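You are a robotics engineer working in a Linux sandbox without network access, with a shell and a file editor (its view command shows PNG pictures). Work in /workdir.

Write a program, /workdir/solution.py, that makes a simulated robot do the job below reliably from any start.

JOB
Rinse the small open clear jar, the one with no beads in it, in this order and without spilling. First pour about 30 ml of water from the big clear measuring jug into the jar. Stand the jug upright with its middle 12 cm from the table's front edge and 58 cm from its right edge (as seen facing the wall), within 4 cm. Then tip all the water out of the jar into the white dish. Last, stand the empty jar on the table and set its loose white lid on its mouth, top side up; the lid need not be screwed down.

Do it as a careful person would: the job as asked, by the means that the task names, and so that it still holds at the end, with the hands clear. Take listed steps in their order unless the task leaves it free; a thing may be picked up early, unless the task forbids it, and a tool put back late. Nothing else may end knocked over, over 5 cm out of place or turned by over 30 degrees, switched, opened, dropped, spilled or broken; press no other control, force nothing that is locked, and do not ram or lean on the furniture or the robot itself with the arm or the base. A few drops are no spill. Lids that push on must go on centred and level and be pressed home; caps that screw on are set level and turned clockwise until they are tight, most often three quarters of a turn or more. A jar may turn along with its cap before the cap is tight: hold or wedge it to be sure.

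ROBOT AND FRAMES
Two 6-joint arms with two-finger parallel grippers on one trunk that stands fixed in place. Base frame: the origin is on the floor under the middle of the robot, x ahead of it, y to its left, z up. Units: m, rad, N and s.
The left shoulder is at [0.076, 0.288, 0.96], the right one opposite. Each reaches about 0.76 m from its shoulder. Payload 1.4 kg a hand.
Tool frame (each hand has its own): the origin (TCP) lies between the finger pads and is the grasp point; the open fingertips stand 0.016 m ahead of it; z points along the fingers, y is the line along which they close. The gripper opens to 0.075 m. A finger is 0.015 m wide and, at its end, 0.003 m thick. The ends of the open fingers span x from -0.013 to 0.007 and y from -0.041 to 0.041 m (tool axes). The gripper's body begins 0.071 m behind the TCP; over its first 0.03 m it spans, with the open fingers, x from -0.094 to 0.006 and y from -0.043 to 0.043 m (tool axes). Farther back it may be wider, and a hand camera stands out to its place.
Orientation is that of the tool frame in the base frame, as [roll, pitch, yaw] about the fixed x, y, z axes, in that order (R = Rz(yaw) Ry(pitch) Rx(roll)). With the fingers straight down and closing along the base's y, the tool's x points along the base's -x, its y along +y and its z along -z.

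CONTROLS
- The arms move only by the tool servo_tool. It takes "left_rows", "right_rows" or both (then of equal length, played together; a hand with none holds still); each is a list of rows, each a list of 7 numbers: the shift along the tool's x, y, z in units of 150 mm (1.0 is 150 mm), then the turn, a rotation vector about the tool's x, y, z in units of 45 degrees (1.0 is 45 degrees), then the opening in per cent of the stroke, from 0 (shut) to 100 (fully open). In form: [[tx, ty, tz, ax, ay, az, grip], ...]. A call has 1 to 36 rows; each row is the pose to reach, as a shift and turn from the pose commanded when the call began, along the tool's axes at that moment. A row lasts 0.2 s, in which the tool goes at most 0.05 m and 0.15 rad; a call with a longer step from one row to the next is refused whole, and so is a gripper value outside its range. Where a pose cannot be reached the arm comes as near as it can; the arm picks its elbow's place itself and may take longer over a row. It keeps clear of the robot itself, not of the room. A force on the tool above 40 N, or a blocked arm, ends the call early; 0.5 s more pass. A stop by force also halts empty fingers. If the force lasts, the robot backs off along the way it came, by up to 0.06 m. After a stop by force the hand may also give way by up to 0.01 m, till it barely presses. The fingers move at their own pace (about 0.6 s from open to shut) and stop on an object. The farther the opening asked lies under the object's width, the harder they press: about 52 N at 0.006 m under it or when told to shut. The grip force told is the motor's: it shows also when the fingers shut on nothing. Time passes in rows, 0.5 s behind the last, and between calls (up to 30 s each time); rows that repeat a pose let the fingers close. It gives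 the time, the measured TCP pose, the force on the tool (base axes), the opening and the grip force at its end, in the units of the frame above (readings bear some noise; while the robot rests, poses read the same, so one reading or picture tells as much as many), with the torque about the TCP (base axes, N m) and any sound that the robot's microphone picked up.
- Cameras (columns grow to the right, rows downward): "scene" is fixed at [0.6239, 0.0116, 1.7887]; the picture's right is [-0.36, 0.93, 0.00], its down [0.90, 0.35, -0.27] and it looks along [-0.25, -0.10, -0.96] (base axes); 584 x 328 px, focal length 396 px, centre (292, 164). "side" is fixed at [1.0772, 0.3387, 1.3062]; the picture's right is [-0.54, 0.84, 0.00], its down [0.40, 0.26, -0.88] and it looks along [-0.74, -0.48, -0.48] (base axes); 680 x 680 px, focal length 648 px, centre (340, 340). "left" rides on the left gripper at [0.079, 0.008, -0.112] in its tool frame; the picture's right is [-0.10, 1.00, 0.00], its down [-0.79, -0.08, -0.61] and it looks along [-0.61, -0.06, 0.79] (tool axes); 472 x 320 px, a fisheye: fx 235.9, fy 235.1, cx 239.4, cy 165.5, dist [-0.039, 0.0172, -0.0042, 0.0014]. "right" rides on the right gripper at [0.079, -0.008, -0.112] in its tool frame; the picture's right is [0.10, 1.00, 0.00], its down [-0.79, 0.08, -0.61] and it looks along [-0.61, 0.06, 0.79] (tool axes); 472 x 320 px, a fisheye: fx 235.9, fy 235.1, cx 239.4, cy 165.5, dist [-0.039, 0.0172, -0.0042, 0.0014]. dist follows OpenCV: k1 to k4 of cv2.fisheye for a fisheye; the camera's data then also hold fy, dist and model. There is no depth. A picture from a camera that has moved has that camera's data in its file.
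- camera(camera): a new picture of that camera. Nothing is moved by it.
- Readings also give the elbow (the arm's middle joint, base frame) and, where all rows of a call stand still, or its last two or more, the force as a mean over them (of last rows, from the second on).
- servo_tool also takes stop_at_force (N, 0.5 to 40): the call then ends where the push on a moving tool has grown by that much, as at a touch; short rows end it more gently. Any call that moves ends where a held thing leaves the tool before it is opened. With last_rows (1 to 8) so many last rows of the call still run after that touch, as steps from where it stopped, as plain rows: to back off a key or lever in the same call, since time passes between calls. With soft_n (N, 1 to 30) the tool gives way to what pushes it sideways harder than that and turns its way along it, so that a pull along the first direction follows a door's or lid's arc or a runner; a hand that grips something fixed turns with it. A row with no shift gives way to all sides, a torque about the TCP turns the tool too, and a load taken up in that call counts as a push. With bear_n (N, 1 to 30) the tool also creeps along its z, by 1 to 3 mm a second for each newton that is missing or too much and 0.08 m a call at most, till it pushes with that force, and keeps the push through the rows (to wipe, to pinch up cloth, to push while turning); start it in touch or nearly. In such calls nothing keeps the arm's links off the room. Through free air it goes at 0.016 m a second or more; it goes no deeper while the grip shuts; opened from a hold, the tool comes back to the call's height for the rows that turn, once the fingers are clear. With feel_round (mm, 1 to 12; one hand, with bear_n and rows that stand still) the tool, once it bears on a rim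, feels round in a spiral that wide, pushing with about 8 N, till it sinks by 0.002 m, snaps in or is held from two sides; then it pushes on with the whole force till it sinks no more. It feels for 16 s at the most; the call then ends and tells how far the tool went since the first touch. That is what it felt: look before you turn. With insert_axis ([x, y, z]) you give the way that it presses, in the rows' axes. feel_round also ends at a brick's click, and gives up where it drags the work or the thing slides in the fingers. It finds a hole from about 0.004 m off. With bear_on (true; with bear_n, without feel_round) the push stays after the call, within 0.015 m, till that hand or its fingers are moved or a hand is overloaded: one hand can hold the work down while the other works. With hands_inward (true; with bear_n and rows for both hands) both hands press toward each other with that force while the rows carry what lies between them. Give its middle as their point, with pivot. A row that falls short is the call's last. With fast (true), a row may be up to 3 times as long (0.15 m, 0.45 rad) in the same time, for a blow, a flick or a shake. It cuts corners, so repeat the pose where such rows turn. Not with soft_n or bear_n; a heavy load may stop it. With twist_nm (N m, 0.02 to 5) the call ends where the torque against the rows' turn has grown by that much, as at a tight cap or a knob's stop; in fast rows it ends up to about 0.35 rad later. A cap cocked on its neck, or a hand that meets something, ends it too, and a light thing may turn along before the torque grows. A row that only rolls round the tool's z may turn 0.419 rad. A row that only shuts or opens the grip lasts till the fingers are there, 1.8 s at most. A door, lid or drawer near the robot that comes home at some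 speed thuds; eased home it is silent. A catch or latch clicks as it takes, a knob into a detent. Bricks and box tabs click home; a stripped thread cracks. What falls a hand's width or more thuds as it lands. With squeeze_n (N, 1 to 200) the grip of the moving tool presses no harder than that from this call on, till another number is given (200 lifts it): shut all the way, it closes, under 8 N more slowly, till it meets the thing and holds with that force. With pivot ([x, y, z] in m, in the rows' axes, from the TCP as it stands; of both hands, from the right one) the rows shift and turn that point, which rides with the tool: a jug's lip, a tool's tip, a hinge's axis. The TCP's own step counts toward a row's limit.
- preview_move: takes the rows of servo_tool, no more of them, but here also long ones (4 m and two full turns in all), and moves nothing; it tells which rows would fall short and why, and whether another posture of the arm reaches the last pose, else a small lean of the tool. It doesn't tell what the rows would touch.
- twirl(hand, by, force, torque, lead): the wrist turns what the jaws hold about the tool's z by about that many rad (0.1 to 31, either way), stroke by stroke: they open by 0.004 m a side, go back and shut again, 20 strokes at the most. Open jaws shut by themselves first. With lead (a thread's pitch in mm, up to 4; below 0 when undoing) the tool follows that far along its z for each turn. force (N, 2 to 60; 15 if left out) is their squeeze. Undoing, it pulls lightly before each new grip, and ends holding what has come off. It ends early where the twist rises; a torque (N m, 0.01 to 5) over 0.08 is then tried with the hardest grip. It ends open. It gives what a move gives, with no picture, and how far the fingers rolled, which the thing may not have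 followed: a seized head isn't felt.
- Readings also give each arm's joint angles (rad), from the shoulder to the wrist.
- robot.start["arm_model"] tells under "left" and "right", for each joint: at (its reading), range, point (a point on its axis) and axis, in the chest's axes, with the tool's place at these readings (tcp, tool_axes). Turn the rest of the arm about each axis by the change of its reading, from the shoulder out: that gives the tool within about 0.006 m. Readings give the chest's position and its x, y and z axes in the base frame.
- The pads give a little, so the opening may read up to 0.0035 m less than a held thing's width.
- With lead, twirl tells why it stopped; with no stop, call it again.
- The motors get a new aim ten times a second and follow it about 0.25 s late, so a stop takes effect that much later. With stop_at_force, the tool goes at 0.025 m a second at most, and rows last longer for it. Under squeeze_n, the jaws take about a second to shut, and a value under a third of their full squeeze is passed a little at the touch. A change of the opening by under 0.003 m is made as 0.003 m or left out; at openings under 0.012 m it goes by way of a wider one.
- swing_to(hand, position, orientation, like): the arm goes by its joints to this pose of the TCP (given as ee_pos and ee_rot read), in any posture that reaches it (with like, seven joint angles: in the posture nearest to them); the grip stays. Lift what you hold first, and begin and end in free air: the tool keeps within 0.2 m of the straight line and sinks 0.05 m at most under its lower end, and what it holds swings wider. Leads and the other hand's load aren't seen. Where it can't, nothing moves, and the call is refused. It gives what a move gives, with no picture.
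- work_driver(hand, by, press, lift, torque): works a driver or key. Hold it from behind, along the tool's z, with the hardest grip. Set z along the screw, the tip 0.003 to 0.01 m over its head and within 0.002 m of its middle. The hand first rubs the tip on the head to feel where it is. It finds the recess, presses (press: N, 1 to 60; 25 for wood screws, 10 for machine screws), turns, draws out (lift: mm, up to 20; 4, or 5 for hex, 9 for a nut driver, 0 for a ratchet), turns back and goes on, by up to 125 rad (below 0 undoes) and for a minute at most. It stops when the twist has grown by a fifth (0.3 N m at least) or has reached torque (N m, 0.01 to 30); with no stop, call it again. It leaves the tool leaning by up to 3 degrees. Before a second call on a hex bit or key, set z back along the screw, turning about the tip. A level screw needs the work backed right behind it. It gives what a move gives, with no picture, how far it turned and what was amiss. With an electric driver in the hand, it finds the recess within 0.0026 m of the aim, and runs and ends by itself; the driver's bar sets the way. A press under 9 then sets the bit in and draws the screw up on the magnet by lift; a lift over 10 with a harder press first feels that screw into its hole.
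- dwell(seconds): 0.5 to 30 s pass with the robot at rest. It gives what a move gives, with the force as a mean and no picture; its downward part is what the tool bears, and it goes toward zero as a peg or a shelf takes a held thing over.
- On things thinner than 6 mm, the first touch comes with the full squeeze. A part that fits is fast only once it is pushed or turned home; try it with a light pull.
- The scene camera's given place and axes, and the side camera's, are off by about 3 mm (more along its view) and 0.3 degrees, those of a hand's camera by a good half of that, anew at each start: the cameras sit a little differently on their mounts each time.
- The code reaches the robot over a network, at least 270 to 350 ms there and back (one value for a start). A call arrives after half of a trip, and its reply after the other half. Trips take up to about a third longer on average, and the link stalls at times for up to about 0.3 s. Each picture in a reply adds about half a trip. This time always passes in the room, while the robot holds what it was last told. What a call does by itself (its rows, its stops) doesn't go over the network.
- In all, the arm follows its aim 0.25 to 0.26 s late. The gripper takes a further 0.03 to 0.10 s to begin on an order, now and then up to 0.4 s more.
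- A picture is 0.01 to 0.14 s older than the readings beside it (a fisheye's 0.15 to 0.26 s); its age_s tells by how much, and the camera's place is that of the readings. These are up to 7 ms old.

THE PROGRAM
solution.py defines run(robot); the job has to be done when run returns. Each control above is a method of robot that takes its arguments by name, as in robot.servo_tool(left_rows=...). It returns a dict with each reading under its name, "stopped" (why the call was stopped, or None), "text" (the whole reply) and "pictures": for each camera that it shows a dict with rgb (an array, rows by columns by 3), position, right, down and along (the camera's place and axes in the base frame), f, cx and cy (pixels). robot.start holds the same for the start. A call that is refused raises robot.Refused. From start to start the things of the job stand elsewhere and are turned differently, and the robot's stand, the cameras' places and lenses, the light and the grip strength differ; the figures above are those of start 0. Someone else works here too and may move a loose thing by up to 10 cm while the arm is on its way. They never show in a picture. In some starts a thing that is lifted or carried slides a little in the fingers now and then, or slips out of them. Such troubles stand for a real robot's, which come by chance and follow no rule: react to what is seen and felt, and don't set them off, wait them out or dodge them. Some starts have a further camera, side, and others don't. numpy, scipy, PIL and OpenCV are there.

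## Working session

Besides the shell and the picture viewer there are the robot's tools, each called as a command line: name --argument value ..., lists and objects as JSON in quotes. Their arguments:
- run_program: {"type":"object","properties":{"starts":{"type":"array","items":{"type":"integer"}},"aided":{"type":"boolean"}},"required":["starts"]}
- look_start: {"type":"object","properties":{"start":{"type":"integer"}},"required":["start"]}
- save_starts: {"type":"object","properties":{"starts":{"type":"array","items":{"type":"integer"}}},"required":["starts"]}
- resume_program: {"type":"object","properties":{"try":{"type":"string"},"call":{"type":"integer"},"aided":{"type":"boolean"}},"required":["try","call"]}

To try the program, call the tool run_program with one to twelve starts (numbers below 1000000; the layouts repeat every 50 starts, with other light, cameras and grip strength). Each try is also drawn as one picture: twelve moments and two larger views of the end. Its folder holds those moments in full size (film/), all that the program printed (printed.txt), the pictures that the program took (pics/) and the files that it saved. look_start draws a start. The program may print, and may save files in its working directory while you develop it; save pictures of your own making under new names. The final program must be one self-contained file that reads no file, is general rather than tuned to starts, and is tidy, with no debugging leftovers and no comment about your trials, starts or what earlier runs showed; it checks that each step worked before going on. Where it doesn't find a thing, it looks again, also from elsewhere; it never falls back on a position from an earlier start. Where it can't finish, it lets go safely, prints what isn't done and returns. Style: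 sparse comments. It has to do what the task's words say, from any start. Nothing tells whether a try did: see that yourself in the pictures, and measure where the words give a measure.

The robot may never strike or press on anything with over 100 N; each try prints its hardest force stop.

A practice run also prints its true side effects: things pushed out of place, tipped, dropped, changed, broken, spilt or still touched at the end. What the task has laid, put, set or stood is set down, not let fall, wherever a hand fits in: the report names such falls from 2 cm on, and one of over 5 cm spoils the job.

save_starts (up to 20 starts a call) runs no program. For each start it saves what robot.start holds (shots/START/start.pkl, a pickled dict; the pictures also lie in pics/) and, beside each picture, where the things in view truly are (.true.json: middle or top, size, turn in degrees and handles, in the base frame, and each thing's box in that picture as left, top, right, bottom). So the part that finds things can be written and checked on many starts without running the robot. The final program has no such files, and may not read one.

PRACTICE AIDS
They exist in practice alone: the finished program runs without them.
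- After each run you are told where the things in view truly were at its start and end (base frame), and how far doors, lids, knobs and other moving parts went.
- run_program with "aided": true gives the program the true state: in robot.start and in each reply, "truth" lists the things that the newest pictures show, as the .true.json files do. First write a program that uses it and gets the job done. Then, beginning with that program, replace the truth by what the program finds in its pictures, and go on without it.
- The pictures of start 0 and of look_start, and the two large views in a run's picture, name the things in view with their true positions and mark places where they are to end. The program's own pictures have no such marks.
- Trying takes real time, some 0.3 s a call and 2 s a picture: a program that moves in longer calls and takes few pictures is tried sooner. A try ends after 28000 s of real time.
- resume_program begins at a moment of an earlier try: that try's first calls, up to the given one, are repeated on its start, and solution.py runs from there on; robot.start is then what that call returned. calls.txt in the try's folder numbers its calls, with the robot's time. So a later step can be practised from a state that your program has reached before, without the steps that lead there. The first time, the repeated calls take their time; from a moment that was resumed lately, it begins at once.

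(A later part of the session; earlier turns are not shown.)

```bash
cd /workdir; cat parts/a_geom.py parts/b_kin.py parts/c_arm.py parts/d_cam.py
```

```text
"""Rinse the spare jar: pour 30 ml into it, stand the jug, empty it into the dish, set its lid on."""
import cv2
import numpy as np
from scipy.spatial.transform import Rotation

RAD = np.pi / 180
X, Y, UP = np.eye(3)
TABLE_Z = 0.76


class Trouble(Exception):
    pass


# ---------------------------------------------------------------- geometry
# Poses are 4 x 4 arrays; most functions also take whole stacks of them.

def about(axis, angle):
    k = np.cross(np.eye(3), axis)
    angle = np.asarray(angle)[..., None, None]
    return np.eye(3) + np.sin(angle) * k + (1 - np.cos(angle)) * (k @ k)


def turn(v):
    v = np.asarray(v, float)
    return Rotation.from_rotvec(v.reshape(-1, 3)).as_matrix().reshape(v.shape[:-1] + (3, 3))


def turn_of(rot):
    return Rotation.from_matrix(rot.reshape(-1, 3, 3)).as_rotvec().reshape(rot.shape[:-1])


def vec(*parts):
    return np.stack(np.broadcast_arrays(*parts), -1).astype(float)


def norm(v):
    return np.linalg.norm(v, axis=-1)


def unit(v):
    return v / (norm(v)[..., None] + 1e-12)


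def pose(p=(0, 0, 0), rot=np.eye(3)):
    t = np.zeros(np.broadcast_shapes(np.shape(p)[:-1], rot.shape[:-2]) + (4, 4))
    t[..., :3, :3], t[..., :3, 3], t[..., 3, 3] = rot, p, 1
    return t


def place(t):
    return t[..., :3, 3]


def axes(t):
    return t[..., :3, :3]


def inv(t):
    back = np.swapaxes(axes(t), -1, -2)
    return pose(-(back @ place(t)[..., None])[..., 0], back)


def apply(t, points):
    points = np.asarray(points, float)
    if points.ndim == 1:
        return axes(t) @ points + place(t)
    return points @ np.swapaxes(axes(t), -1, -2) + (place(t)[..., None, :] if t.ndim > 2 else place(t))


def shifted(t, by):
    return pose(place(t) + by, axes(t))


def heading(a):
    return vec(np.cos(a), np.sin(a), 0)


def bearing(v):
    return np.arctan2(v[..., 1], v[..., 0])


def yaw_of(t):
    return bearing(t[..., :3, 0])


def wrap(a):
    return (a + np.pi) % (2 * np.pi) - np.pi


def apart(a, b):
    return norm(place(a)[..., :2] - place(b)[..., :2])


def standing(x, y, yaw=0.0):
    return pose(vec(x, y, TABLE_Z), about(UP, yaw))


def between(a, b, t, pivot=(0, 0, 0)):
    t = np.asarray(t)[..., None]
    rot = axes(a) @ turn(t * turn_of(axes(a).T @ axes(b)))
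    return pose((1 - t) * apply(a, pivot) + t * apply(b, pivot) - rot @ np.asarray(pivot, float), rot)


def combinations(*choices):
    return [c.ravel() for c in np.meshgrid(*choices, indexing="ij")]


# -------------------------------------------------------------- kinematics

DOWN = np.diag([-1.0, 1.0, -1.0])
BASES = {"left": np.array([0.06, 0.3, 0.96]), "right": np.array([0.06, -0.3, 0.96])}
SHOULDER_OUT, UPPER_ARM, FOREARM, WRIST = 0.02, 0.264, np.array([0.245, 0.0, 0.06]), 0.074
WRIST_TO_TCP = np.array([0.044, 0.0, 0.1663])
CAMERA_AT = np.array([0.079, 0.0, -0.112])
LOW = np.array([-2.5, -1.536, 0.5, -1.536, -1.536, -2.059])
HIGH = np.array([2.5, 2.059, 3.054, 1.536, 1.536, 2.059])
STROKE = 0.075

# Balls (x, y, z, radius) that cover a finger and the rest of the hand.
FINGER_BALLS = np.array([[-0.003, 0.001, 0.009, 0.009], [-0.003, 0.004, -0.02, 0.01], [-0.033, 0.004, -0.02, 0.01],
                         [-0.005, 0.01, -0.055, 0.013], [-0.042, 0.01, -0.055, 0.013], [-0.075, 0.01, -0.06, 0.013]])
HAND_BALLS = np.array([[x, y, -0.09, 0.022] for x in (-0.074, -0.014) for y in (-0.03, 0.03)]
                      + [[-0.044, 0, -0.135, 0.033], [-0.044, 0, -0.175, 0.036], [0.04, 0, -0.125, 0.01], [0.086, 0, -0.12, 0.016]])


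def aim(yaw, lean):
    """Fingers down, leaning by `lean` toward `yaw`, with the camera behind them."""
    return about(UP, yaw) @ about(Y, -np.asarray(lean)) @ DOWN


def hand_axes(q):
    link = about(UP, q[..., 0]) @ about(Y, q[..., 1:4].sum(-1) - np.pi)
    return link @ about(X, q[..., 4]) @ about(UP, q[..., 5]) @ DOWN


def chain(side, q):
    """The tool's pose, and a point and the axis of each joint."""
    plane = about(UP, q[..., 0])
    shoulder = BASES[side] + plane @ X * SHOULDER_OUT
    elbow = shoulder + plane @ about(Y, q[..., 1]) @ UP * UPPER_ARM
    pitch = elbow + plane @ about(Y, q[..., 1] + q[..., 2] - np.pi / 2) @ FOREARM
    link = plane @ about(Y, q[..., 1:4].sum(-1) - np.pi)
    wrist, rot = pitch - link @ UP * WRIST, hand_axes(q)
    points = np.stack([0 * wrist + BASES[side], shoulder, elbow, pitch, wrist, wrist], -2)
    pins = np.stack([plane @ UP, plane @ Y, plane @ Y, plane @ Y, link @ X, -rot @ UP], -2)
    return pose(wrist + rot @ WRIST_TO_TCP, rot), points, pins


def joints(side, tool):
    """Joint angles for a tool pose; beyond reach the elbow's angle falls under its limit."""
    w = apply(tool, -WRIST_TO_TCP) - BASES[side]
    m = about(UP, -bearing(w)) @ axes(tool) @ DOWN
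    pitch = np.arctan2(m[..., 0, 2], m[..., 2, 2])
    u = norm(w[..., :2]) + WRIST * np.sin(pitch) - SHOULDER_OUT
    v = w[..., 2] + WRIST * np.cos(pitch)
    fore = norm(FOREARM)
    cos = (u * u + v * v - UPPER_ARM ** 2 - fore ** 2) / (2 * UPPER_ARM * fore)
    bend = np.where(cos < 1, np.arccos(np.clip(cos, -1, 1)), 1 - cos)
    lift = np.arctan2(u, v) - np.arctan2(fore * np.sin(bend), UPPER_ARM + fore * np.cos(bend))
    elbow = bend + np.arctan2(FOREARM[2], FOREARM[0])
    return vec(bearing(w), lift, elbow, pitch + np.pi - lift - elbow,
               -np.arcsin(np.clip(m[..., 1, 2], -1, 1)), np.arctan2(m[..., 1, 0], m[..., 1, 1]))


def margin(q):
    return np.minimum(q - LOW, HIGH - q).min(-1)


# --------------------------------------------------------------------- arm

STIFFNESS = np.array([80.0, 80.0, 80.0, 16.0, 15.0, 15.0])
FRICTION = np.array([0.2, 0.5, 0.28, 0.26, 0.22, 0.25]) * RAD
PLAY = np.array([0.22, 0, 0, 0, 0, 0]) * RAD

# Balls that cover each thing, in its own frame.
AROUND = np.arange(8) * np.pi / 4
LOADS = {None: np.zeros((0, 4)),
         "jug": np.concatenate([vec(0.04 * np.cos(AROUND), 0.04 * np.sin(AROUND), 0.011, 0.012),
                                vec(0.049 * np.cos(AROUND), 0.049 * np.sin(AROUND), 0.136, 0.01),
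                                [[0, 0, 0.06, 0.054], [0, 0, 0.095, 0.056], [0.064, 0, 0.139, 0.008]]]),
         "jar": np.concatenate([vec(0.015 * np.cos(AROUND), 0.015 * np.sin(AROUND), 0.007, 0.008), [[0, 0, 0.035, 0.024]]]),
         "lid": vec(0.016 * np.cos(AROUND), 0.016 * np.sin(AROUND), 0.006, 0.007)}


def load_balls(name, held):
    return np.hstack([apply(held, LOADS[name][:, :3]), LOADS[name][:, 3:]])


def resampled(path, marks, at):
    return vec(*[np.interp(at, marks, angle) for angle in path.T])


class Arm:
    """Follows joint paths, leading the command by the joints' sag and friction."""

    def __init__(self, robot, side):
        self.robot, self.side = robot, side
        self.calibrate(np.zeros(6))
        self.q = None
        self.take(robot.start)
        self.command, self.goal = self.q.copy(), self.q.copy()
        self.bias, self.drag = np.zeros(6), np.zeros(6)
        self.opening = self.width
        self.holds, self.held, self.held_width, self.weight = None, np.eye(4), 0.0, 0.0

    def take(self, reply):
        rot = Rotation.from_euler("xyz", reply[self.side + "_ee_rot"]).as_matrix()
        self.reading = pose(reply[self.side + "_ee_pos"], rot)
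        q = joints(self.side, self.reading)
        self.q = q if self.q is None else np.clip(self.q, q - PLAY, q + PLAY)
        self.width = reply[self.side + "_gripper_width"]

    def calibrate(self, skew):
        """The wrist joints are skewed against their readings, which are right at the TCP for a hand that points down."""
        down = joints(self.side, pose(BASES[self.side] + 0.3 * X, DOWN))
        self.skew, self.offset = skew, place(chain(self.side, down)[0]) - place(chain(self.side, down + skew)[0])

    def pose_at(self, q):
        return shifted(chain(self.side, q + self.skew)[0], self.offset)

    def solve(self, tool):
        return joints(self.side, shifted(tool, -self.offset)) - self.skew

    @property
    def tool(self):
        return self.pose_at(self.q)

    @property
    def target(self):
        return self.pose_at(self.goal)

    @property
    def load(self):
        return load_balls(self.holds, self.held)

    def balls(self, q, opening=None, load=None):
        half = (self.width if opening is None else opening) / 2
        finger = FINGER_BALLS + [0, half, 0, 0]
        own = np.concatenate([finger, finger * [1, -1, 1, 1], HAND_BALLS, self.load if load is None else load])
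        _, points, pins = chain(self.side, q)
        elbow, pitch = points[..., 2, :], points[..., 3, :]
        links = [pitch + 0.06 * pins[..., 4, :]] + [pitch + share * (elbow - pitch) for share in (0, 0.25, 0.5, 0.75, 1)]
        centres = np.concatenate([apply(self.pose_at(q), own[:, :3]), np.stack(links, -2)], -2)
        return centres, np.r_[own[:, 3], [0.04] * len(links)]

    def sag(self, q):
        tool, points, pins = chain(self.side, q)
        torque = np.cross(apply(tool @ self.held, 0.045 * UP)[..., None, :] - points, UP)
        return (torque * pins).sum(-1) / STIFFNESS

    def send(self, commands, **options):
        steps = inv(chain(self.side, self.command)[0]) @ chain(self.side, np.array(commands))[0]
        grip = np.full((len(steps), 1), min(100.0, 100 * self.opening / STROKE))
        rows = np.hstack([place(steps) / 0.15, turn_of(axes(steps)) / (np.pi / 4), grip])
        reply = self.robot.servo_tool(**{self.side + "_rows": rows.tolist()}, **options)
        self.take(reply)
        self.command = commands[-1]
        fault = reply["stopped"] or ("out of reach" if "out of reach" in reply["text"] else None)
        if fault:
            self.goal, self.command = self.q.copy(), self.q + self.weight * self.sag(self.q)
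        if self.holds and self.width < 0.6 * self.held_width:
            fault, self.holds, self.weight = "it lost the " + self.holds, None, 0.0
        if fault:
            raise Trouble("the %s arm stopped: %s" % (self.side, fault))

    def follow(self, path, weights=None, learn=0.3, **options):
        weights = np.full(len(path), self.weight) if weights is None else weights
        previous, commands = self.goal, []
        for q, weight in zip(path, weights):
            moving = np.abs(q - previous) > 0.04 * RAD
            self.drag = np.where(moving, np.sign(q - previous), self.drag)
            previous = np.where(moving, q, previous)
            lead = weight * self.sag(q) + self.bias + self.drag * (FRICTION + PLAY)
            commands.append(np.clip(q + lead, LOW + 0.004, HIGH - 0.004))
        self.goal, self.weight = path[-1], weights[-1]
        self.send(commands, **options)
        self.bias = self.bias + learn * np.clip(self.goal - self.q, -2 * RAD, 2 * RAD)

    def run(self, path, speed, **options):
        """Goes along a joint path from the present goal, easing in and out."""
        path = resampled(np.concatenate([[self.goal], path]), np.arange(len(path) + 1), np.linspace(0, len(path), 300))
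        tools = self.pose_at(path)
        turns = norm(turn_of(axes(inv(tools[:-1]) @ tools[1:])))
        way = np.r_[0, np.cumsum(np.maximum(norm(np.diff(place(tools), axis=0)), 0.36 * turns) + 1e-7)]
        rows = int(1.5 * way[-1] / (0.2 * speed)) + 2
        calls = -(-rows // 36)
        t = np.linspace(0, 1, -(-rows // calls) + 1)[1:]
        for call in range(calls):
            at = (call + t * t * (3 - 2 * t)) / calls * way[-1]
            self.follow(resampled(path, way, at), **options)

    def line(self, start, end, pivot=(0, 0, 0)):
        return self.solve(between(start, end, np.linspace(0, 1, 16), pivot))

    def move(self, tool, speed=0.08, pivot=(0, 0, 0), **options):
        self.run(self.line(self.target, tool, pivot), speed, **options)

    def rise(self, height, speed=0.08, **options):
        self.move(shifted(self.target, UP * height), speed, **options)

    def bear(self, weight):
        """Takes a weight over from the table, or hands it back."""
        self.follow([self.goal] * 8, np.linspace(self.weight, weight, 9)[1:], learn=0)

    def weigh(self):
        sag = self.sag(self.q)
        self.weight += float(np.clip(sag @ (self.goal - self.q) / (sag @ sag), -2, 2))

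    def grip(self, opening, **options):
        self.opening = opening
        self.send([self.command], **options)


# ----------------------------------------------------------------- cameras

FAINT, SHARP = 0.008, 0.7


def blur(image, sigma):
    return cv2.GaussianBlur(image, (0, 0), sigma)


def sample(image, pixels):
    flat = np.clip(pixels.reshape(-1, 2), -1e4, 1e4).astype(np.float32)
    rows = np.resize(flat, (-(-len(flat) // 512), 512, 2))
    values = cv2.remap(image, rows, None, cv2.INTER_LINEAR, borderMode=cv2.BORDER_REPLICATE)
    return values.reshape((-1,) + image.shape[2:])[:len(flat)].reshape(pixels.shape[:-1] + image.shape[2:])


class View:
    """One picture with its camera model; `at` is the camera's pose."""

    def __init__(self, picture, arm=None):
        self.rgb = picture["rgb"]
        rot = np.array([picture["right"], picture["down"], picture["along"]], float).T
        self.at = pose(picture["position"], Rotation.from_matrix(rot).as_matrix())
        self.focal = np.array([picture["f"], picture.get("fy", picture["f"])])
        self.centre = np.array([picture["cx"], picture["cy"]])
        self.dist = picture.get("dist")
        red, green, blue = np.moveaxis(np.log(self.rgb.astype(np.float32) + 12), -1, 0)
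        self.light, self.blue, self.red = (red + green + blue) / 3, blue - red, red - (green + blue) / 2
        self.clear = np.pad(np.ones(np.array(red.shape) - 6, np.float32), 3)
        self.blurred = {}
        if arm:
            self.q, self.mount = arm.q, inv(arm.reading) @ self.at
            self.mask_hand(arm.reading, arm.width)
            self.at = arm.tool @ self.mount

    def mask_hand(self, tool, width):
        finger = np.array([[x, width / 2 + y, z] for x, z, thick in
                           ((0.008, 0.018, 0.005), (-0.012, 0.018, 0.005), (0.008, -0.03, 0.014), (0.008, -0.072, 0.028), (-0.09, -0.072, 0.028))
                           for y in (-0.002, thick)])
        body = vec(*combinations((0.01, -0.094), (-0.055, 0.055), (-0.066, -0.15)))
        for part in (finger, finger * [1, -1, 1], body):
            hull = cv2.convexHull(np.round(self.project(apply(tool, part))).astype(np.int32))
            cv2.fillConvexPoly(self.clear, hull, 0)
        rows, columns = np.indices(self.clear.shape)
        self.clear[norm(vec(columns, rows) - self.centre) > 1.06 * self.focal[0]] = 0

    def mask_balls(self, centres, radii):
        sizes = radii * self.focal[0] / norm(centres - place(self.at))
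        ahead = (centres - place(self.at)) @ self.at[:3, 2] > radii
        for pixel, size in zip(self.project(centres)[ahead].clip(-1e4, 1e4), sizes[ahead]):
            cv2.circle(self.clear, (int(pixel[0]), int(pixel[1])), int(size) + 2, 0, -1)

    def stretch(self, angle):
        a2, k = angle * angle, self.dist
        return 1 + a2 * (k[0] + a2 * (k[1] + a2 * (k[2] + a2 * k[3])))

    def project(self, points):
        p = (points - place(self.at)) @ axes(self.at)
        if self.dist is None:
            return p[..., :2] / np.maximum(p[..., 2:], 1e-6) * self.focal + self.centre
        r = np.hypot(p[..., 0], p[..., 1]) + 1e-12
        angle = np.arctan2(r, p[..., 2])
        return p[..., :2] * (angle * self.stretch(angle) / r)[..., None] * self.focal + self.centre

    def rays(self, pixels):
        """Directions in the camera's own axes."""
        m = (pixels - self.centre) / self.focal
        r = norm(m) + 1e-12
        angle = np.arctan(r) if self.dist is None else r
        for _ in range(0 if self.dist is None else 6):
            angle = r / self.stretch(angle)
        return np.concatenate([m * (np.sin(angle) / r)[..., None], np.cos(angle)[..., None]], -1)

    def onto_plane(self, point, anchor, normal):
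        """The shift along the line of sight that takes a point into a plane."""
        sight = point - place(self.at)
        return sight * ((anchor - point) @ normal) / (sight @ normal)

    def read(self, pixels, scale):
        """Light, blue, red and clearness at the pixels."""
        if scale not in self.blurred:
            self.blurred[scale] = blur(np.dstack([self.light, self.blue, self.red, self.clear]), 0.65 * scale)
        return np.moveaxis(sample(self.blurred[scale], pixels), -1, 0)

    def across(self, curves, scale):
        """Reads just inside, on and just outside curves that run anticlockwise."""
        pixels = self.project(curves).astype(np.float32)
        outward = unit(np.gradient(pixels, axis=-2))[..., ::-1] * np.float32([-1.6 * scale, 1.6 * scale])
        return [self.read(pixels + side * outward, scale) for side in (-1, 0, 1)]

    def follows(self, curves, scale):
        """How well edges of either sign, however faint, run along the curves; clutter gives about 0."""
        if -scale not in self.blurred:
            smooth = blur(self.light, 0.9)
            slope = (cv2.Scharr(smooth, -1, 1, 0) + 1j * cv2.Scharr(smooth, -1, 0, 1)) / 32
            field = slope ** 2 / (np.abs(slope) ** 2 + FAINT ** 2) * cv2.erode(self.clear, np.ones((7, 7)))
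            field = np.dstack([field.real, field.imag]).astype(np.float32)
            self.blurred[-scale] = blur(field, 0.7 * scale) - SHARP * blur(field, 2 + 2 * scale)
        pixels = self.project(curves)
        u, v = np.moveaxis(unit(np.gradient(pixels, axis=-2)), -1, 0)
        return (sample(self.blurred[-scale], pixels) * vec(v * v - u * u, -2 * u * v)).sum(-1)


def maximise(score, start, steps, rounds=12, tries=80):
    """A shrinking random search; `score` rates a stack of parameter sets."""
    random = np.random.default_rng(0)
    middle, spread = np.array(start, float), np.diag(np.array(steps, float))
    best, best_score = middle, -np.inf
    for _ in range(rounds):
        trials = middle + random.normal(size=(tries, len(middle))) @ spread
        trials[0] = best
        scores = score(trials)
        order = np.argsort(-scores)[:tries // 6]
        best, best_score = trials[order[0]], scores[order[0]]
        away = trials[order] - middle
        spread = np.linalg.cholesky(0.75 * away.T @ away / len(order) + 0.2 * spread.T @ spread + 1e-16 * np.eye(len(middle))).T
        middle = trials[order].mean(0)
    return best, best_score


def straight_edges(view):
    """Rays to straight edges and the normals of their planes, in the tool's axes."""
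    smooth = blur(view.light, 1.0)
    gx, gy = cv2.Scharr(smooth, -1, 1, 0) / 32, cv2.Scharr(smooth, -1, 0, 1) / 32
    a, b, power = (blur(m, 3.0) for m in (gx * gx - gy * gy, 2 * gx * gy, gx * gx + gy * gy))
    straight = np.hypot(a, b) / (power + 1e-9)
    found = (straight > 0.8) & (gx * gx + gy * gy > np.maximum(power, 0.007 ** 2))
    rows, columns = np.nonzero(found & (cv2.erode(view.clear, np.ones((11, 11))) > 0))
    pixels, angle = vec(columns, rows), np.arctan2(b, a)[rows, columns] / 2
    rays = view.rays(pixels)
    normals = unit(np.cross(rays, view.rays(pixels + vec(-np.sin(angle), np.cos(angle)))))
    return rays @ axes(view.mount).T, normals @ axes(view.mount).T, (straight[rows, columns] - 0.78) / 0.2


def wrist_skew(views):
    """The wrist offsets under which the room's edges run along the base's axes."""
    edges = [(view.q, *straight_edges(view)) for view in views]

    def agreement(trials, width):
        total = 0
        for q, rays, normals, weights in edges:
            rot = np.swapaxes(hand_axes(q + np.pad(trials, ((0, 0), (3, 0)))), -1, -2)
            miss = ((normals @ rot) ** 2 / np.maximum(1 - (rays @ rot) ** 2, 0.05)).min(-1)
            total = total + np.exp(-miss / (2 * width ** 2)) @ weights
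        return total

    rough, _ = maximise(lambda t: agreement(t, 3 * RAD), np.zeros(3), [3 * RAD] * 3, 4, 60)
    fine, _ = maximise(lambda t: agreement(t, 1.2 * RAD), rough, [0.8 * RAD] * 3, 7, 36)
    return np.r_[0, 0, 0, fine]
```

```bash
cd /workdir; cat parts/e_see.py parts/f_plan.py parts/g_grip.py
```

```text
# ------------------------------------------------------------------ things
# A thing's frame has its origin under its middle; the jug's x points to the spout.
# A rating tells how well a picture agrees with each trial place: about 0 for bare table.

JAR_RING, JAR_RING_Z, JAR_HEIGHT = 0.0212, 0.046, 0.058
JAR_BORE, JAR_FLOOR, LABEL_Z = 0.0205, 0.0025, 0.0285
JAR_LIP = np.array([0.0195, 0.0, JAR_HEIGHT])
LID_RADIUS, LID_HEIGHT, LID_SEAT = 0.0222, 0.012, 0.052
DISH_RADIUS, DISH_HEIGHT = 0.039, 0.023
JUG_HEIGHT, JUG_FLOOR, USUAL_LEVEL = 0.145, 0.003, 0.037
JUG_LIP = np.array([0.0715, 0.0, JUG_HEIGHT])
HANDLE_BEND = np.linspace(0, np.pi / 2, 7)
HANDLE = np.concatenate([vec(np.linspace(-0.06, -0.071, 3), 0, 0.1335),
                         vec(-0.075 - 0.0195 * np.sin(HANDLE_BEND), 0, 0.114 + 0.0195 * np.cos(HANDLE_BEND)),
                         np.linspace([-0.0945, 0, 0.107], [-0.09, 0, 0.035], 12)])

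# A patch of each thing (radius, height), the radius of the table round it, and the tints it may have against that table.
PATCHES = {"jar": (0.012, 0.006, 0.042, [(-0.14, 0.0, 0.0), (-0.21, 0.048, -0.045), (-0.04, 0.02, -0.017)]),
           "lid": (0.012, 0.012, 0.033, [(0.22, -0.01, 0.01)]),
           "dish": (0.022, 0.012, 0.053, [(0.0, -0.055, 0.035)]),
           "jug": (0.034, 0.035, 0.09, [(-0.19, 0.045, -0.04)])}
TINT_SPREAD = np.array([0.13, 0.03, 0.025])


def circle(radius, z, count=32):
    return np.asarray(radius)[..., None] * heading(np.arange(count) * 2 * np.pi / count) + np.asarray(z)[..., None] * UP


def spots(middle, reach, step):
    span = np.arange(-reach, reach + step / 2, step)
    offsets = vec(*combinations(span, span), 0)
    return middle + offsets[norm(offsets) <= reach + 1e-6]


def soft(value, half):
    return value / (np.abs(value) + half)


def seen_mean(values, clear):
    seen = clear > 0.9
    return (values * seen).sum(-1) / np.maximum(seen.sum(-1), 0.5 * seen.shape[-1])


def seen_median(readings):
    return np.ma.median(np.ma.array(readings[:3], mask=[readings[3] < 0.9] * 3), -1).filled(9.0)


def table_edge(views, start, along, outward):
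    """How far `outward` from `start` the first long step in brightness lies."""
    steps, found = np.arange(0, 0.45, 0.002), []
    for view in views:
        inner, on, outer = view.across(start + steps[:, None, None] * outward + np.linspace(0, 1, 60)[:, None] * along, 1.6)
        strength = np.abs(seen_mean(soft(inner[0] - outer[0], 0.06), np.minimum(inner[3], outer[3])))
        first = np.argmax(strength > 0.65)
        if first:
            found.append(steps[first + np.argmax(strength[first:first + 10])])
    return np.median(found) if found else None


def rate_jar(view, feet, scale):
    """The white ring under the neck is bright, but for its far side when that is seen from low down."""
    toward = place(view.at) - feet - UP * JAR_RING_Z
    angles = np.linspace(-np.pi, np.pi, 48, endpoint=False)
    near = ((120 * RAD - np.abs(angles)) / (15 * RAD)).clip(np.sign(unit(toward)[:, 2:] - 0.8), 1)
    ring = JAR_RING * heading(bearing(toward)[:, None] + angles) + UP * (JAR_RING_Z - 0.0005 * (1 - near[..., None]))
    inner, on, outer = view.across(feet[:, None] + ring, scale * max(1, round(0.27 / norm(toward).mean(), 1)))
    ridge = near * (on[0] - (inner[0] + outer[0]) / 2) - 0.35 * np.abs(near * (inner[0] - outer[0]))
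    return seen_mean(soft(ridge, 0.04).clip(-0.3), on[3])


def rate_lid(view, feet, scale):
    inner, on, outer = view.across(feet[:, None] + circle(LID_RADIUS, LID_HEIGHT), scale)
    return seen_mean(soft(inner[0] - outer[0], 0.15), on[3])


def rate_dish(view, feet, scale):
    inner, on, outer = view.across(feet[:, None] + circle(DISH_RADIUS, DISH_HEIGHT), scale)
    return seen_mean(soft((inner[0] + 2 * on[0]) / 3 - outer[0], 0.12), on[3])


def jug_radius(z):
    return 0.051 + 0.0075 * np.asarray(z) / JUG_HEIGHT


def jug_ring(z, angles):
    spout = 0.013 * np.exp(-(angles / 0.33) ** 2) * ((z - JUG_HEIGHT) / 0.025 + 1).clip(0) ** 2
    return (jug_radius(z) + spout)[..., None] * heading(angles) + z[..., None] * UP


def outline(line, eyes, half_axes):
    """Both outlines of a tube round `line`, seen from the eyes; its section is an ellipse."""
    sideways = unit(np.cross(np.gradient(line, axis=0), line - eyes[:, None]))
    reach = sideways * half_axes ** 2 / norm(sideways * half_axes)[..., None]
    return np.stack([line + reach, line - reach], 1)


def rate_jug_edges(view, poses, scale, handle=0.8):
    eyes = apply(inv(poses), place(view.at))
    heights = np.linspace(0.005, 0.135, 20)
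    parts = ((1.0, jug_ring(np.array(JUG_HEIGHT), np.linspace(-np.pi, np.pi, 60))[None, None]),
             (0.7, circle(0.0505, 0.002, 40)[None, None]),
             (0.8, outline(heights[:, None] * UP, eyes, jug_radius(heights)[:, None])),
             (handle, outline(HANDLE, eyes, np.array([0.005, 0.0105, 0.005]))))
    return sum(weight * view.follows(apply(poses[:, None], part), scale).mean((1, 2)) for weight, part in parts if weight)


def rate_water(view, feet, scale, level=np.array([USUAL_LEVEL])):
    inner, on, outer = view.across(feet[:, None] + circle(jug_radius(level[:, None]) - 0.002, level[:, None]), scale)
    teal = inner - outer
    return seen_mean(soft(teal[1] - teal[2] - 0.3 * teal[0], 0.04), on[3])


RATINGS = {"jar": rate_jar, "lid": rate_lid, "dish": rate_dish, "jug": rate_water}


def likeness(name, view, feet):
    radius, z, around, tints = PATCHES[name]
    patch, table = (seen_median(view.read(view.project(feet[:, None] + points), 1.5)) for points in
                    (circle(np.resize([radius, radius / 2], 18), z, 18), circle(np.resize([0, 0.008, 0.016], 30) + around, 0, 30)))
    unlike = norm(((patch - table).T[:, None] - tints) / (TINT_SPREAD + [0, 0.3, 0.3] * np.abs(tints))).min(1)
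    return 1 / (1 + 3 * (unlike - 0.8).clip(0) ** 2)


def refine(rate, view, start, scales, loose):
    """`loose` is how far the height may differ from that of the start."""
    best = start
    for scale in scales:
        best, score = maximise(lambda p: rate(view, p, scale) - 0.01 * ((p[:, 2] - start[2]) / loose) ** 2,
                               best, np.array([0.002, 0.002, min(0.002, loose)]) * scale, 10, 60)
    return best, score


def locate(name, view, feet):
    """The likeliest of the trial places on the table, refined, with its rating."""
    rate, (scales, loose) = RATINGS[name], ((1.0,), 0.001) if view.dist is None else ((2.0, 1.0), 0.004)
    scores = rate(view, feet, scales[0])
    top = np.argsort(-scores)[:2000]
    feet, scores, found = feet[top], scores[top] * likeness(name, view, feet[top]), []
    for _ in range(6):
        start = feet[np.argmax(scores)]
        scores[norm(feet - start) < 0.012] = -1
        best, score = refine(rate, view, start, scales, loose)
        found.append((best, score * likeness(name, view, best[None])[0]))
    return max(found, key=lambda pair: pair[1])


def fit(rate, view, start, spread, scales, pivot=np.zeros(3)):
    """The pose near `start` that rates best; `spread` is its likely shift and turn, in its own axes."""
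    def trial(x):
        x = x * spread
        return start @ pose(pivot + x[..., :3], turn(x[..., 3:])) @ pose(-pivot)

    best = np.zeros(6)
    for scale in scales:
        best, score = maximise(lambda x: rate(view, trial(x), scale) - 0.015 * (x * x).sum(-1), best, [0.33 * scale] * 6, 14, 90)
    return trial(best), score


def rate_lid_edges(view, poses, scale):
    near = bearing(apply(inv(poses[0]), place(view.at))) + np.linspace(-1.3, 1.3, 16)
    top, skirt = circle(LID_RADIUS, LID_HEIGHT, 48), LID_RADIUS * heading(near)
    return view.follows(apply(poses, top), scale).mean(-1) + 0.4 * view.follows(apply(poses, skirt), scale).mean(-1)


def measure_jug(views, feet, likely_yaw=None):
    """The standing jug's pose and its water level; hand cameras count most."""
    def rate(view, x, scale, handle):
        edges = rate_jug_edges(view, pose(x[:, :3], about(UP, x[:, 4])), scale, handle)
        return edges + 0.7 * rate_water(view, x[:, :3], scale, x[:, 3]) - 0.02 * ((x[:, 2] - TABLE_Z) / 0.005) ** 2

    yaws = np.arange(-180, 180, 3) * RAD
    votes, fits = 0 if likely_yaw is None else 0.3 * np.cos(yaws - likely_yaw), []
    for view, foot in zip(views, feet):
        best = np.r_[foot, USUAL_LEVEL, 0]
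        for scale in (2.0, 1.0):
            best, _ = maximise(lambda x: rate(view, x, scale, 0), best, np.array([0.002, 0.002, 0.001, 0.003, 0]) * scale, 10, 60)
        votes = votes + rate_jug_edges(view, pose(best[:3], about(UP, yaws)), 1.5)
        fits.append(best[:4])
    fits = [maximise(lambda x: rate(view, x, 1.0, 0.8), np.r_[start, yaws[np.argmax(votes)]], [0.0015, 0.0015, 0.001, 0.002, 0.04])[0]
            for view, start in zip(views, fits)]
    best = np.average(fits, 0, [0.01 if view.dist is None else 1 for view in views])
    return pose(best[:3], about(UP, best[4])), best[3]


def jug_cells():
    span = np.arange(-0.06, 0.06, 0.003)
    cells = vec(*combinations(span, span, np.arange(JUG_FLOOR, JUG_HEIGHT, 0.001)))
    return cells[norm(cells[:, :2]) < jug_radius(cells[:, 2]) - 0.002]


def brimming_tilt(level):
    """The tilt at which a jug that is filled so far begins to pour."""
    cells = jug_cells()
    to_brim = JUG_LIP - 0.006 * X - cells
    return np.quantile(np.arctan2(to_brim[:, 2], to_brim[:, 0]), (cells[:, 2] > level).mean())


def water_aside(view, jug, level):
    """How far to the side of the tilted jug's supposed middle the front of its water is seen from above."""
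    cells = jug_cells()
    points = apply(jug, cells)
    surface = points[np.abs(points[:, 2] - np.quantile(points[:, 2], (cells[:, 2] < level).mean())) < 0.001]
    aside = jug[:3, 1]
    ahead, middle = np.cross(aside, UP), surface.mean(0)
    rows = ((surface - middle) @ ahead).max() - np.arange(0.0, 0.05, 0.002)
    grid = middle + rows[:, None, None] * ahead + np.arange(-85, 86)[:, None] * 0.001 * aside
    _, blue, red, _ = view.read(view.project(grid), 1.0)
    wet = ((blue - red - np.percentile(blue - red, 25)) / 0.04 - 0.7).clip(0, 1)
    mirrored = sum(np.convolve(row, row) for row in wet)[120:221]
    return (np.argmax(mirrored) - 50) * 0.0005 if mirrored.max() > 300 else 0.0


def water_in_jar(view, foot, dry=None):
    """Millilitres in the jar, from the height of its dark teal surface; `dry` is the same view without water."""
    toward = place(view.at) - foot
    u, z = combinations(np.arange(-0.018, 0.0185, 0.001), np.arange(-0.03, 0.05, 0.0005))
    points = foot + u[:, None] * heading(bearing(toward) + np.pi / 2) + z[:, None] * UP

    def tint(seen, shade):
        light, blue, red, _ = seen.read(seen.project(np.concatenate([points, foot + circle(0.045, 0.0)])), 1.2)
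        values = blue - red - shade * light
        return values[:len(points)] - np.median(values[len(points):])

    signal = tint(view, 0) if dry is None else tint(view, 0.2) - tint(dry, 0.2)
    slant = np.sqrt(JAR_BORE ** 2 - u * u) * (toward[2] - z) / norm(toward[:2])
    depths = np.arange(0, 0.04, 0.00025)
    within = np.abs(z - JAR_FLOOR - depths[:, None]) < slant
    strongest = max(0.05, np.percentile(signal[within.any(0)], 94))
    hidden = (np.abs(z + 1.1 * slant - LABEL_Z) < 0.0095) | (np.abs(z + slant - JAR_RING_Z) < 0.003)
    votes = within @ (signal / strongest - 0.55).clip(-0.4 * ~hidden, 0.4) / within.sum(1)
    return 1e6 * np.pi * JAR_BORE ** 2 * depths[np.argmax(votes)] * (votes.max() > 0.05)


# ---------------------------------------------------------------- planning

# Upright cylinders (thing, shift along its x, radius, height) that stand for the things.
POSTS = {"jug": ("jug", 0.0, 0.059, 0.146), "spout": ("jug", 0.055, 0.018, 0.146), "handle": ("jug", -0.083, 0.019, 0.141),
         "jar": ("jar", 0.0, 0.024, 0.058), "lid": ("lid", 0.0, 0.023, 0.012), "dish": ("dish", 0.0, 0.041, 0.024)}
WHOLE_JUG = ("jug", "spout", "handle")
CELL, WORK_DEPTH, WORK_WIDTH = 0.004, 0.42, 1.0
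CLUTTER_HEIGHT, CRUISE_Z = 0.025, TABLE_Z + 0.14
MOUNT_FRONT, MOUNT_TOP = 0.18, 0.885


def eased(t):
    t = np.clip(t, 0, 1)
    return t * t * (3 - 2 * t)


class Table:
    """The table's edges, its clutter, and the poses of the job's things that stand on it."""

    def __init__(self):
        self.things, self.front, self.right = {}, 0.0, 0.0
        self.to_clutter = np.ones((2, 2), np.float32)

    def spots(self, step):
        return vec(*combinations(self.front + np.arange(0.015, WORK_DEPTH, step), np.arange(0, WORK_WIDTH, step) - WORK_WIDTH / 2), TABLE_Z)

    def posts(self, skip=()):
        return np.array([[*apply(self.things[thing], X * along)[:2], radius, TABLE_Z + height]
                         for name, (thing, along, radius, height) in POSTS.items()
                         if name not in skip and thing in self.things] + [[9, 9, 0, 0]])

    def map_clutter(self, view):
        cells = vec(*np.meshgrid(self.front + np.arange(150) * CELL, self.right + np.arange(360) * CELL), TABLE_Z)
        *colour, clear = view.read(view.project(cells), 0.8)
        levels = np.uint8((np.dstack([50 * colour[0], 128 + 150 * colour[1], 128 + 150 * colour[2]]) - [30, 0, 0]).clip(0, 255))
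        odd = (cv2.absdiff(levels, cv2.medianBlur(levels, 41)).max(-1) > 11) & (cells[..., 0] > self.front + 0.03)
        eye = place(view.at)
        for x, y, radius, top in self.posts()[:-1]:
            for z in np.linspace(TABLE_Z, top, 4):
                grow = (eye[2] - TABLE_Z) / (eye[2] - z)
                odd[norm(cells - eye - (vec(x, y, z) - eye) * grow) < radius * grow + 0.015] = False
        self.to_clutter = CELL * cv2.distanceTransform(np.uint8(~odd & (clear > 0.5)), cv2.DIST_L2, 5)

    def bare(self, points):
        return sample(self.to_clutter, (points[..., :2] - [self.front, self.right]) / CELL)

    def room(self, points, skip=()):
        """Free radius on the table round these points."""
        posts = self.posts(skip)
        things = (norm(points[..., None, :2] - posts[:, :2]) - posts[:, 2]).min(-1)
        return np.min([things, self.bare(points), points[..., 0] - self.front], 0)


class Planner:
    """Rates poses and paths: an ease of 1 is roomy, one under 0 hits something or is out of reach."""

    def __init__(self, arms, table):
        self.arms, self.table = arms, table

    def gap(self, arm, centres, radii, skip):
        posts = self.table.posts(skip)
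        aside = norm(centres[..., None, :2] - posts[:, :2]) - posts[:, 2]
        above = centres[..., 2:] - posts[:, 3]
        things = (np.hypot(aside.clip(0), above.clip(0)) + np.maximum(aside, above).clip(None, 0)).min(-1)
        height = centres[..., 2] - TABLE_Z
        clutter = np.maximum(height - CLUTTER_HEIGHT, self.table.bare(centres)) + 0.022
        mount = np.maximum(centres[..., 0] - MOUNT_FRONT, centres[..., 2] - MOUNT_TOP)
        gaps = [things, height + 0.014, clutter, mount]
        for other in self.arms:
            if other is not arm and other.side not in skip:
                others, sizes = other.balls(other.q)
                near = np.sqrt(((centres ** 2).sum(-1)[..., None] - 2 * centres @ others.T + (others ** 2).sum(-1)).clip(0))
                gaps.append((near - sizes).min(-1) - 0.005)
        return (np.min(gaps, 0) - radii).min(-1)

    def ease(self, arm, tools, skip=(), opening=None, load=None):
        q = arm.solve(tools)
        ease = (margin(q) / 0.25).clip(None, 1)
        near = ease > -0.5
        if near.any():
            ease[near] = np.minimum(ease[near], self.gap(arm, *arm.balls(q[near], opening, load), skip) / 0.02)
        return ease

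    def viewpoint(self, arm, target, distance, sight, azimuth, elevation):
        """A free pose from which the hand's camera sees the target along `sight`, looking about that way."""
        yaw, lean, farther = combinations(np.arange(-180, 180, 8) * RAD, np.arange(-16, 57, 8) * RAD, (0, 0.03, 0.07))
        rot = aim(yaw, lean)
        rays = rot @ unit(np.array(sight))
        tools = pose(target - (distance + farther[:, None]) * rays - rot @ CAMERA_AT, rot)
        wanted = heading(azimuth) * np.cos(elevation) - UP * np.sin(elevation)
        return tools[np.argmax(2 * self.ease(arm, tools, opening=0).clip(None, 0.7) - norm(rays - wanted) - 4 * farther)]

    def route(self, arm, goal, skip):
        """Loads are carried low and over the table, so that a slip does little harm; an empty hand travels high."""
        start, t = arm.target, np.linspace(0, 1, 32)
        share = eased((t - 0.12) / 0.76)
        middle = arm.load[:, :3].mean(0) if arm.holds else np.zeros(3)
        direct = arm.pose_at(arm.goal + share[:, None] * (arm.solve(goal) - arm.goal)) @ pose(middle)
        if arm.holds:
            direct = between(start @ pose(middle), goal @ pose(middle), share)
            either_way = pose(place(direct), about(UP, np.outer([0, 2, -2], np.pi * share)) @ axes(direct))
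            direct = either_way[np.argmin(np.abs(arm.solve(either_way @ pose(-middle))[..., 5]).max(1).clip(2))]
        aside = heading(bearing(place(direct[-1]) - place(direct[0])) + np.pi / 2)
        humps = np.sin(np.outer([1, 2], np.pi * share))
        lifts = np.stack([eased(t / 0.25) * (1 - share), eased((1 - t) / 0.25) * share])
        cruise = 0 if arm.holds or apart(start, goal) < 0.05 else (CRUISE_Z - np.array([start[2, 3], goal[2, 3]])).clip(0)

        def paths(x):
            shift = (x[:, :2] @ humps)[..., None] * aside + ((cruise + x[:, 2:4].clip(0)) @ lifts)[..., None] * UP
            return pose(place(direct) + shift, about(UP, x[:, 4:] * humps[0]) @ axes(direct))

        def ease(x):
            ease = self.ease(arm, paths(x) @ pose(-middle), skip, max(arm.width, arm.opening))
            return ease - np.minimum(0, ease[:, :1]) * (t < 0.3)

        def rate(x):
            points, eases = place(paths(x)), ease(x)
            risk = 10 * points[..., 2] + 20 * (self.table.front + 0.04 - points[..., 0]).clip(0) if arm.holds else 0
            cost = (((1 - eases) ** 2 + risk).mean(1) + 0.6 * norm(np.diff(points, axis=1)).sum(1) + 0.1 * np.abs(x[:, 4]))
            return 0.4 * eases.min(1) + 5 * (eases.min(1) - 0.2).clip(None, 0) - cost

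        best = np.zeros(5)
        if ease(best[None]).min() < 0.8:
            best, _ = maximise(rate, best, [0.07, 0.03, 0.04, 0.04, 0.35], 7, 54)
        return arm.solve(paths(best[None])[0] @ pose(-middle)), ease(best[None]).min()

    def go(self, arm, goal, skip=()):
        path, ease = self.route(arm, goal, skip)
        if ease < -1e-6:
            raise Trouble("no free way for the %s arm" % arm.side)
        arm.run(path, 0.09 if arm.holds else 0.18)


# ------------------------------------------------------- grips and motions

class Grip:
    """Ways to hold a thing: `poses` of the tool in its frame, each reached from `up` above and `back` behind."""

    def __init__(self, thing, poses, up, back, opening, squeeze, widths, touches):
        self.thing, self.poses, self.up, self.back = thing, poses, up, back
        self.opening, self.squeeze, self.widths, self.touches = opening, squeeze, widths, touches

    def before(self, tools):
        return shifted(tools, UP * self.up - self.back * heading(bearing(tools[..., :3, 2])))

    def ease(self, planner, arm, tools, skip=()):
        return planner.ease(arm, np.stack([tools, self.before(tools)]), self.touches + skip, self.opening, LOADS[None]).min(0)


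def rim_poses():
    side, way, lean = combinations(np.array([-138, -90, 90, 138]) * RAD, (1, -1), np.array([15, 30, 45]) * RAD)
    return pose(rot=about(UP, side)) @ pose(vec(0.0555, way * 0.007, 0.119), about(Y, 3 * RAD) @ aim(way * 90 * RAD, lean))


def round_poses(height, leans, reach):
    rot = aim(*combinations(np.arange(-180, 180, 10) * RAD, np.array(leans) * RAD))
    return pose(UP * height - rot @ np.array(reach), rot)


BY_HANDLE = Grip("jug", pose([-0.077, 0, 0.098], aim(0, np.array([79 * RAD]))), 0.014, 0.043, 0.06, 200, (0.014, 0.026), ("handle",))
BY_RIM = Grip("jug", rim_poses(), 0.06, 0.0, 0.045, 200, (0.002, 0.014), WHOLE_JUG)
JAR_TO_TIP = Grip("jar", round_poses(0.03, [50], [0, 0, 0]), 0.06, 0.03, STROKE, 20, (0.039, 0.048), ("jar",))
JAR_TO_MOVE = Grip("jar", round_poses(0.03, [20, 35, 50], [0, 0, 0]), 0.06, 0.03, STROKE, 20, (0.039, 0.048), ("jar",))
BY_SKIRT = Grip("lid", round_poses(0.003, [20], [0.003, 0, 0.016]), 0.065, 0.0, 0.07, 15, (0.04, 0.048), ("lid",))
JAR_AND_LID = Grip("jar", round_poses(0.032, [20, 32], [0, 0, 0.016]), 0.08, 0.0, 0.07, 8, (0.04, 0.05), ("jar",))

JUG_WEIGHT, CARRY_HEIGHT = 6.2, 0.014
JUG_TOE, FIRST_TILT = np.array([0.0505, 0.0, 0.0]), 15 * RAD


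def pouring(jar, way, tilt, onset):
    """Poses of the jug: its toe stays low over the table, and from the onset on it tilts about its lip."""
    def rise(angle):
        return (about(Y, angle) @ (JUG_LIP - JUG_TOE))[..., 2]

    share = np.minimum(np.asarray(tilt) / onset, 1)
    toe = CARRY_HEIGHT + (0.069 - rise(onset) - CARRY_HEIGHT) * eased(share)
    lip = jar + heading(way) * (0.005 - 0.04 * (1 - share))[..., None] + UP * (toe + rise(share * onset))[..., None]
    rot = about(UP, way) @ about(Y, tilt)
    return pose(lip - rot @ JUG_LIP, rot)


def tipping(dish, azimuth, spin, drift, rise, tilt):
    """Poses of the jar with its lip over the dish."""
    way = azimuth + drift * (tilt - 90 * RAD)
    rot = about(UP, way) @ about(Y, tilt)
    height = 0.038 + np.maximum(0.04 / np.tan(np.minimum(tilt, 90 * RAD)), rise * eased((tilt - 70 * RAD) / (50 * RAD)))
    return pose(dish + height[..., None] * UP + 0.003 * heading(way) - rot @ JAR_LIP, rot @ about(UP, spin))
```

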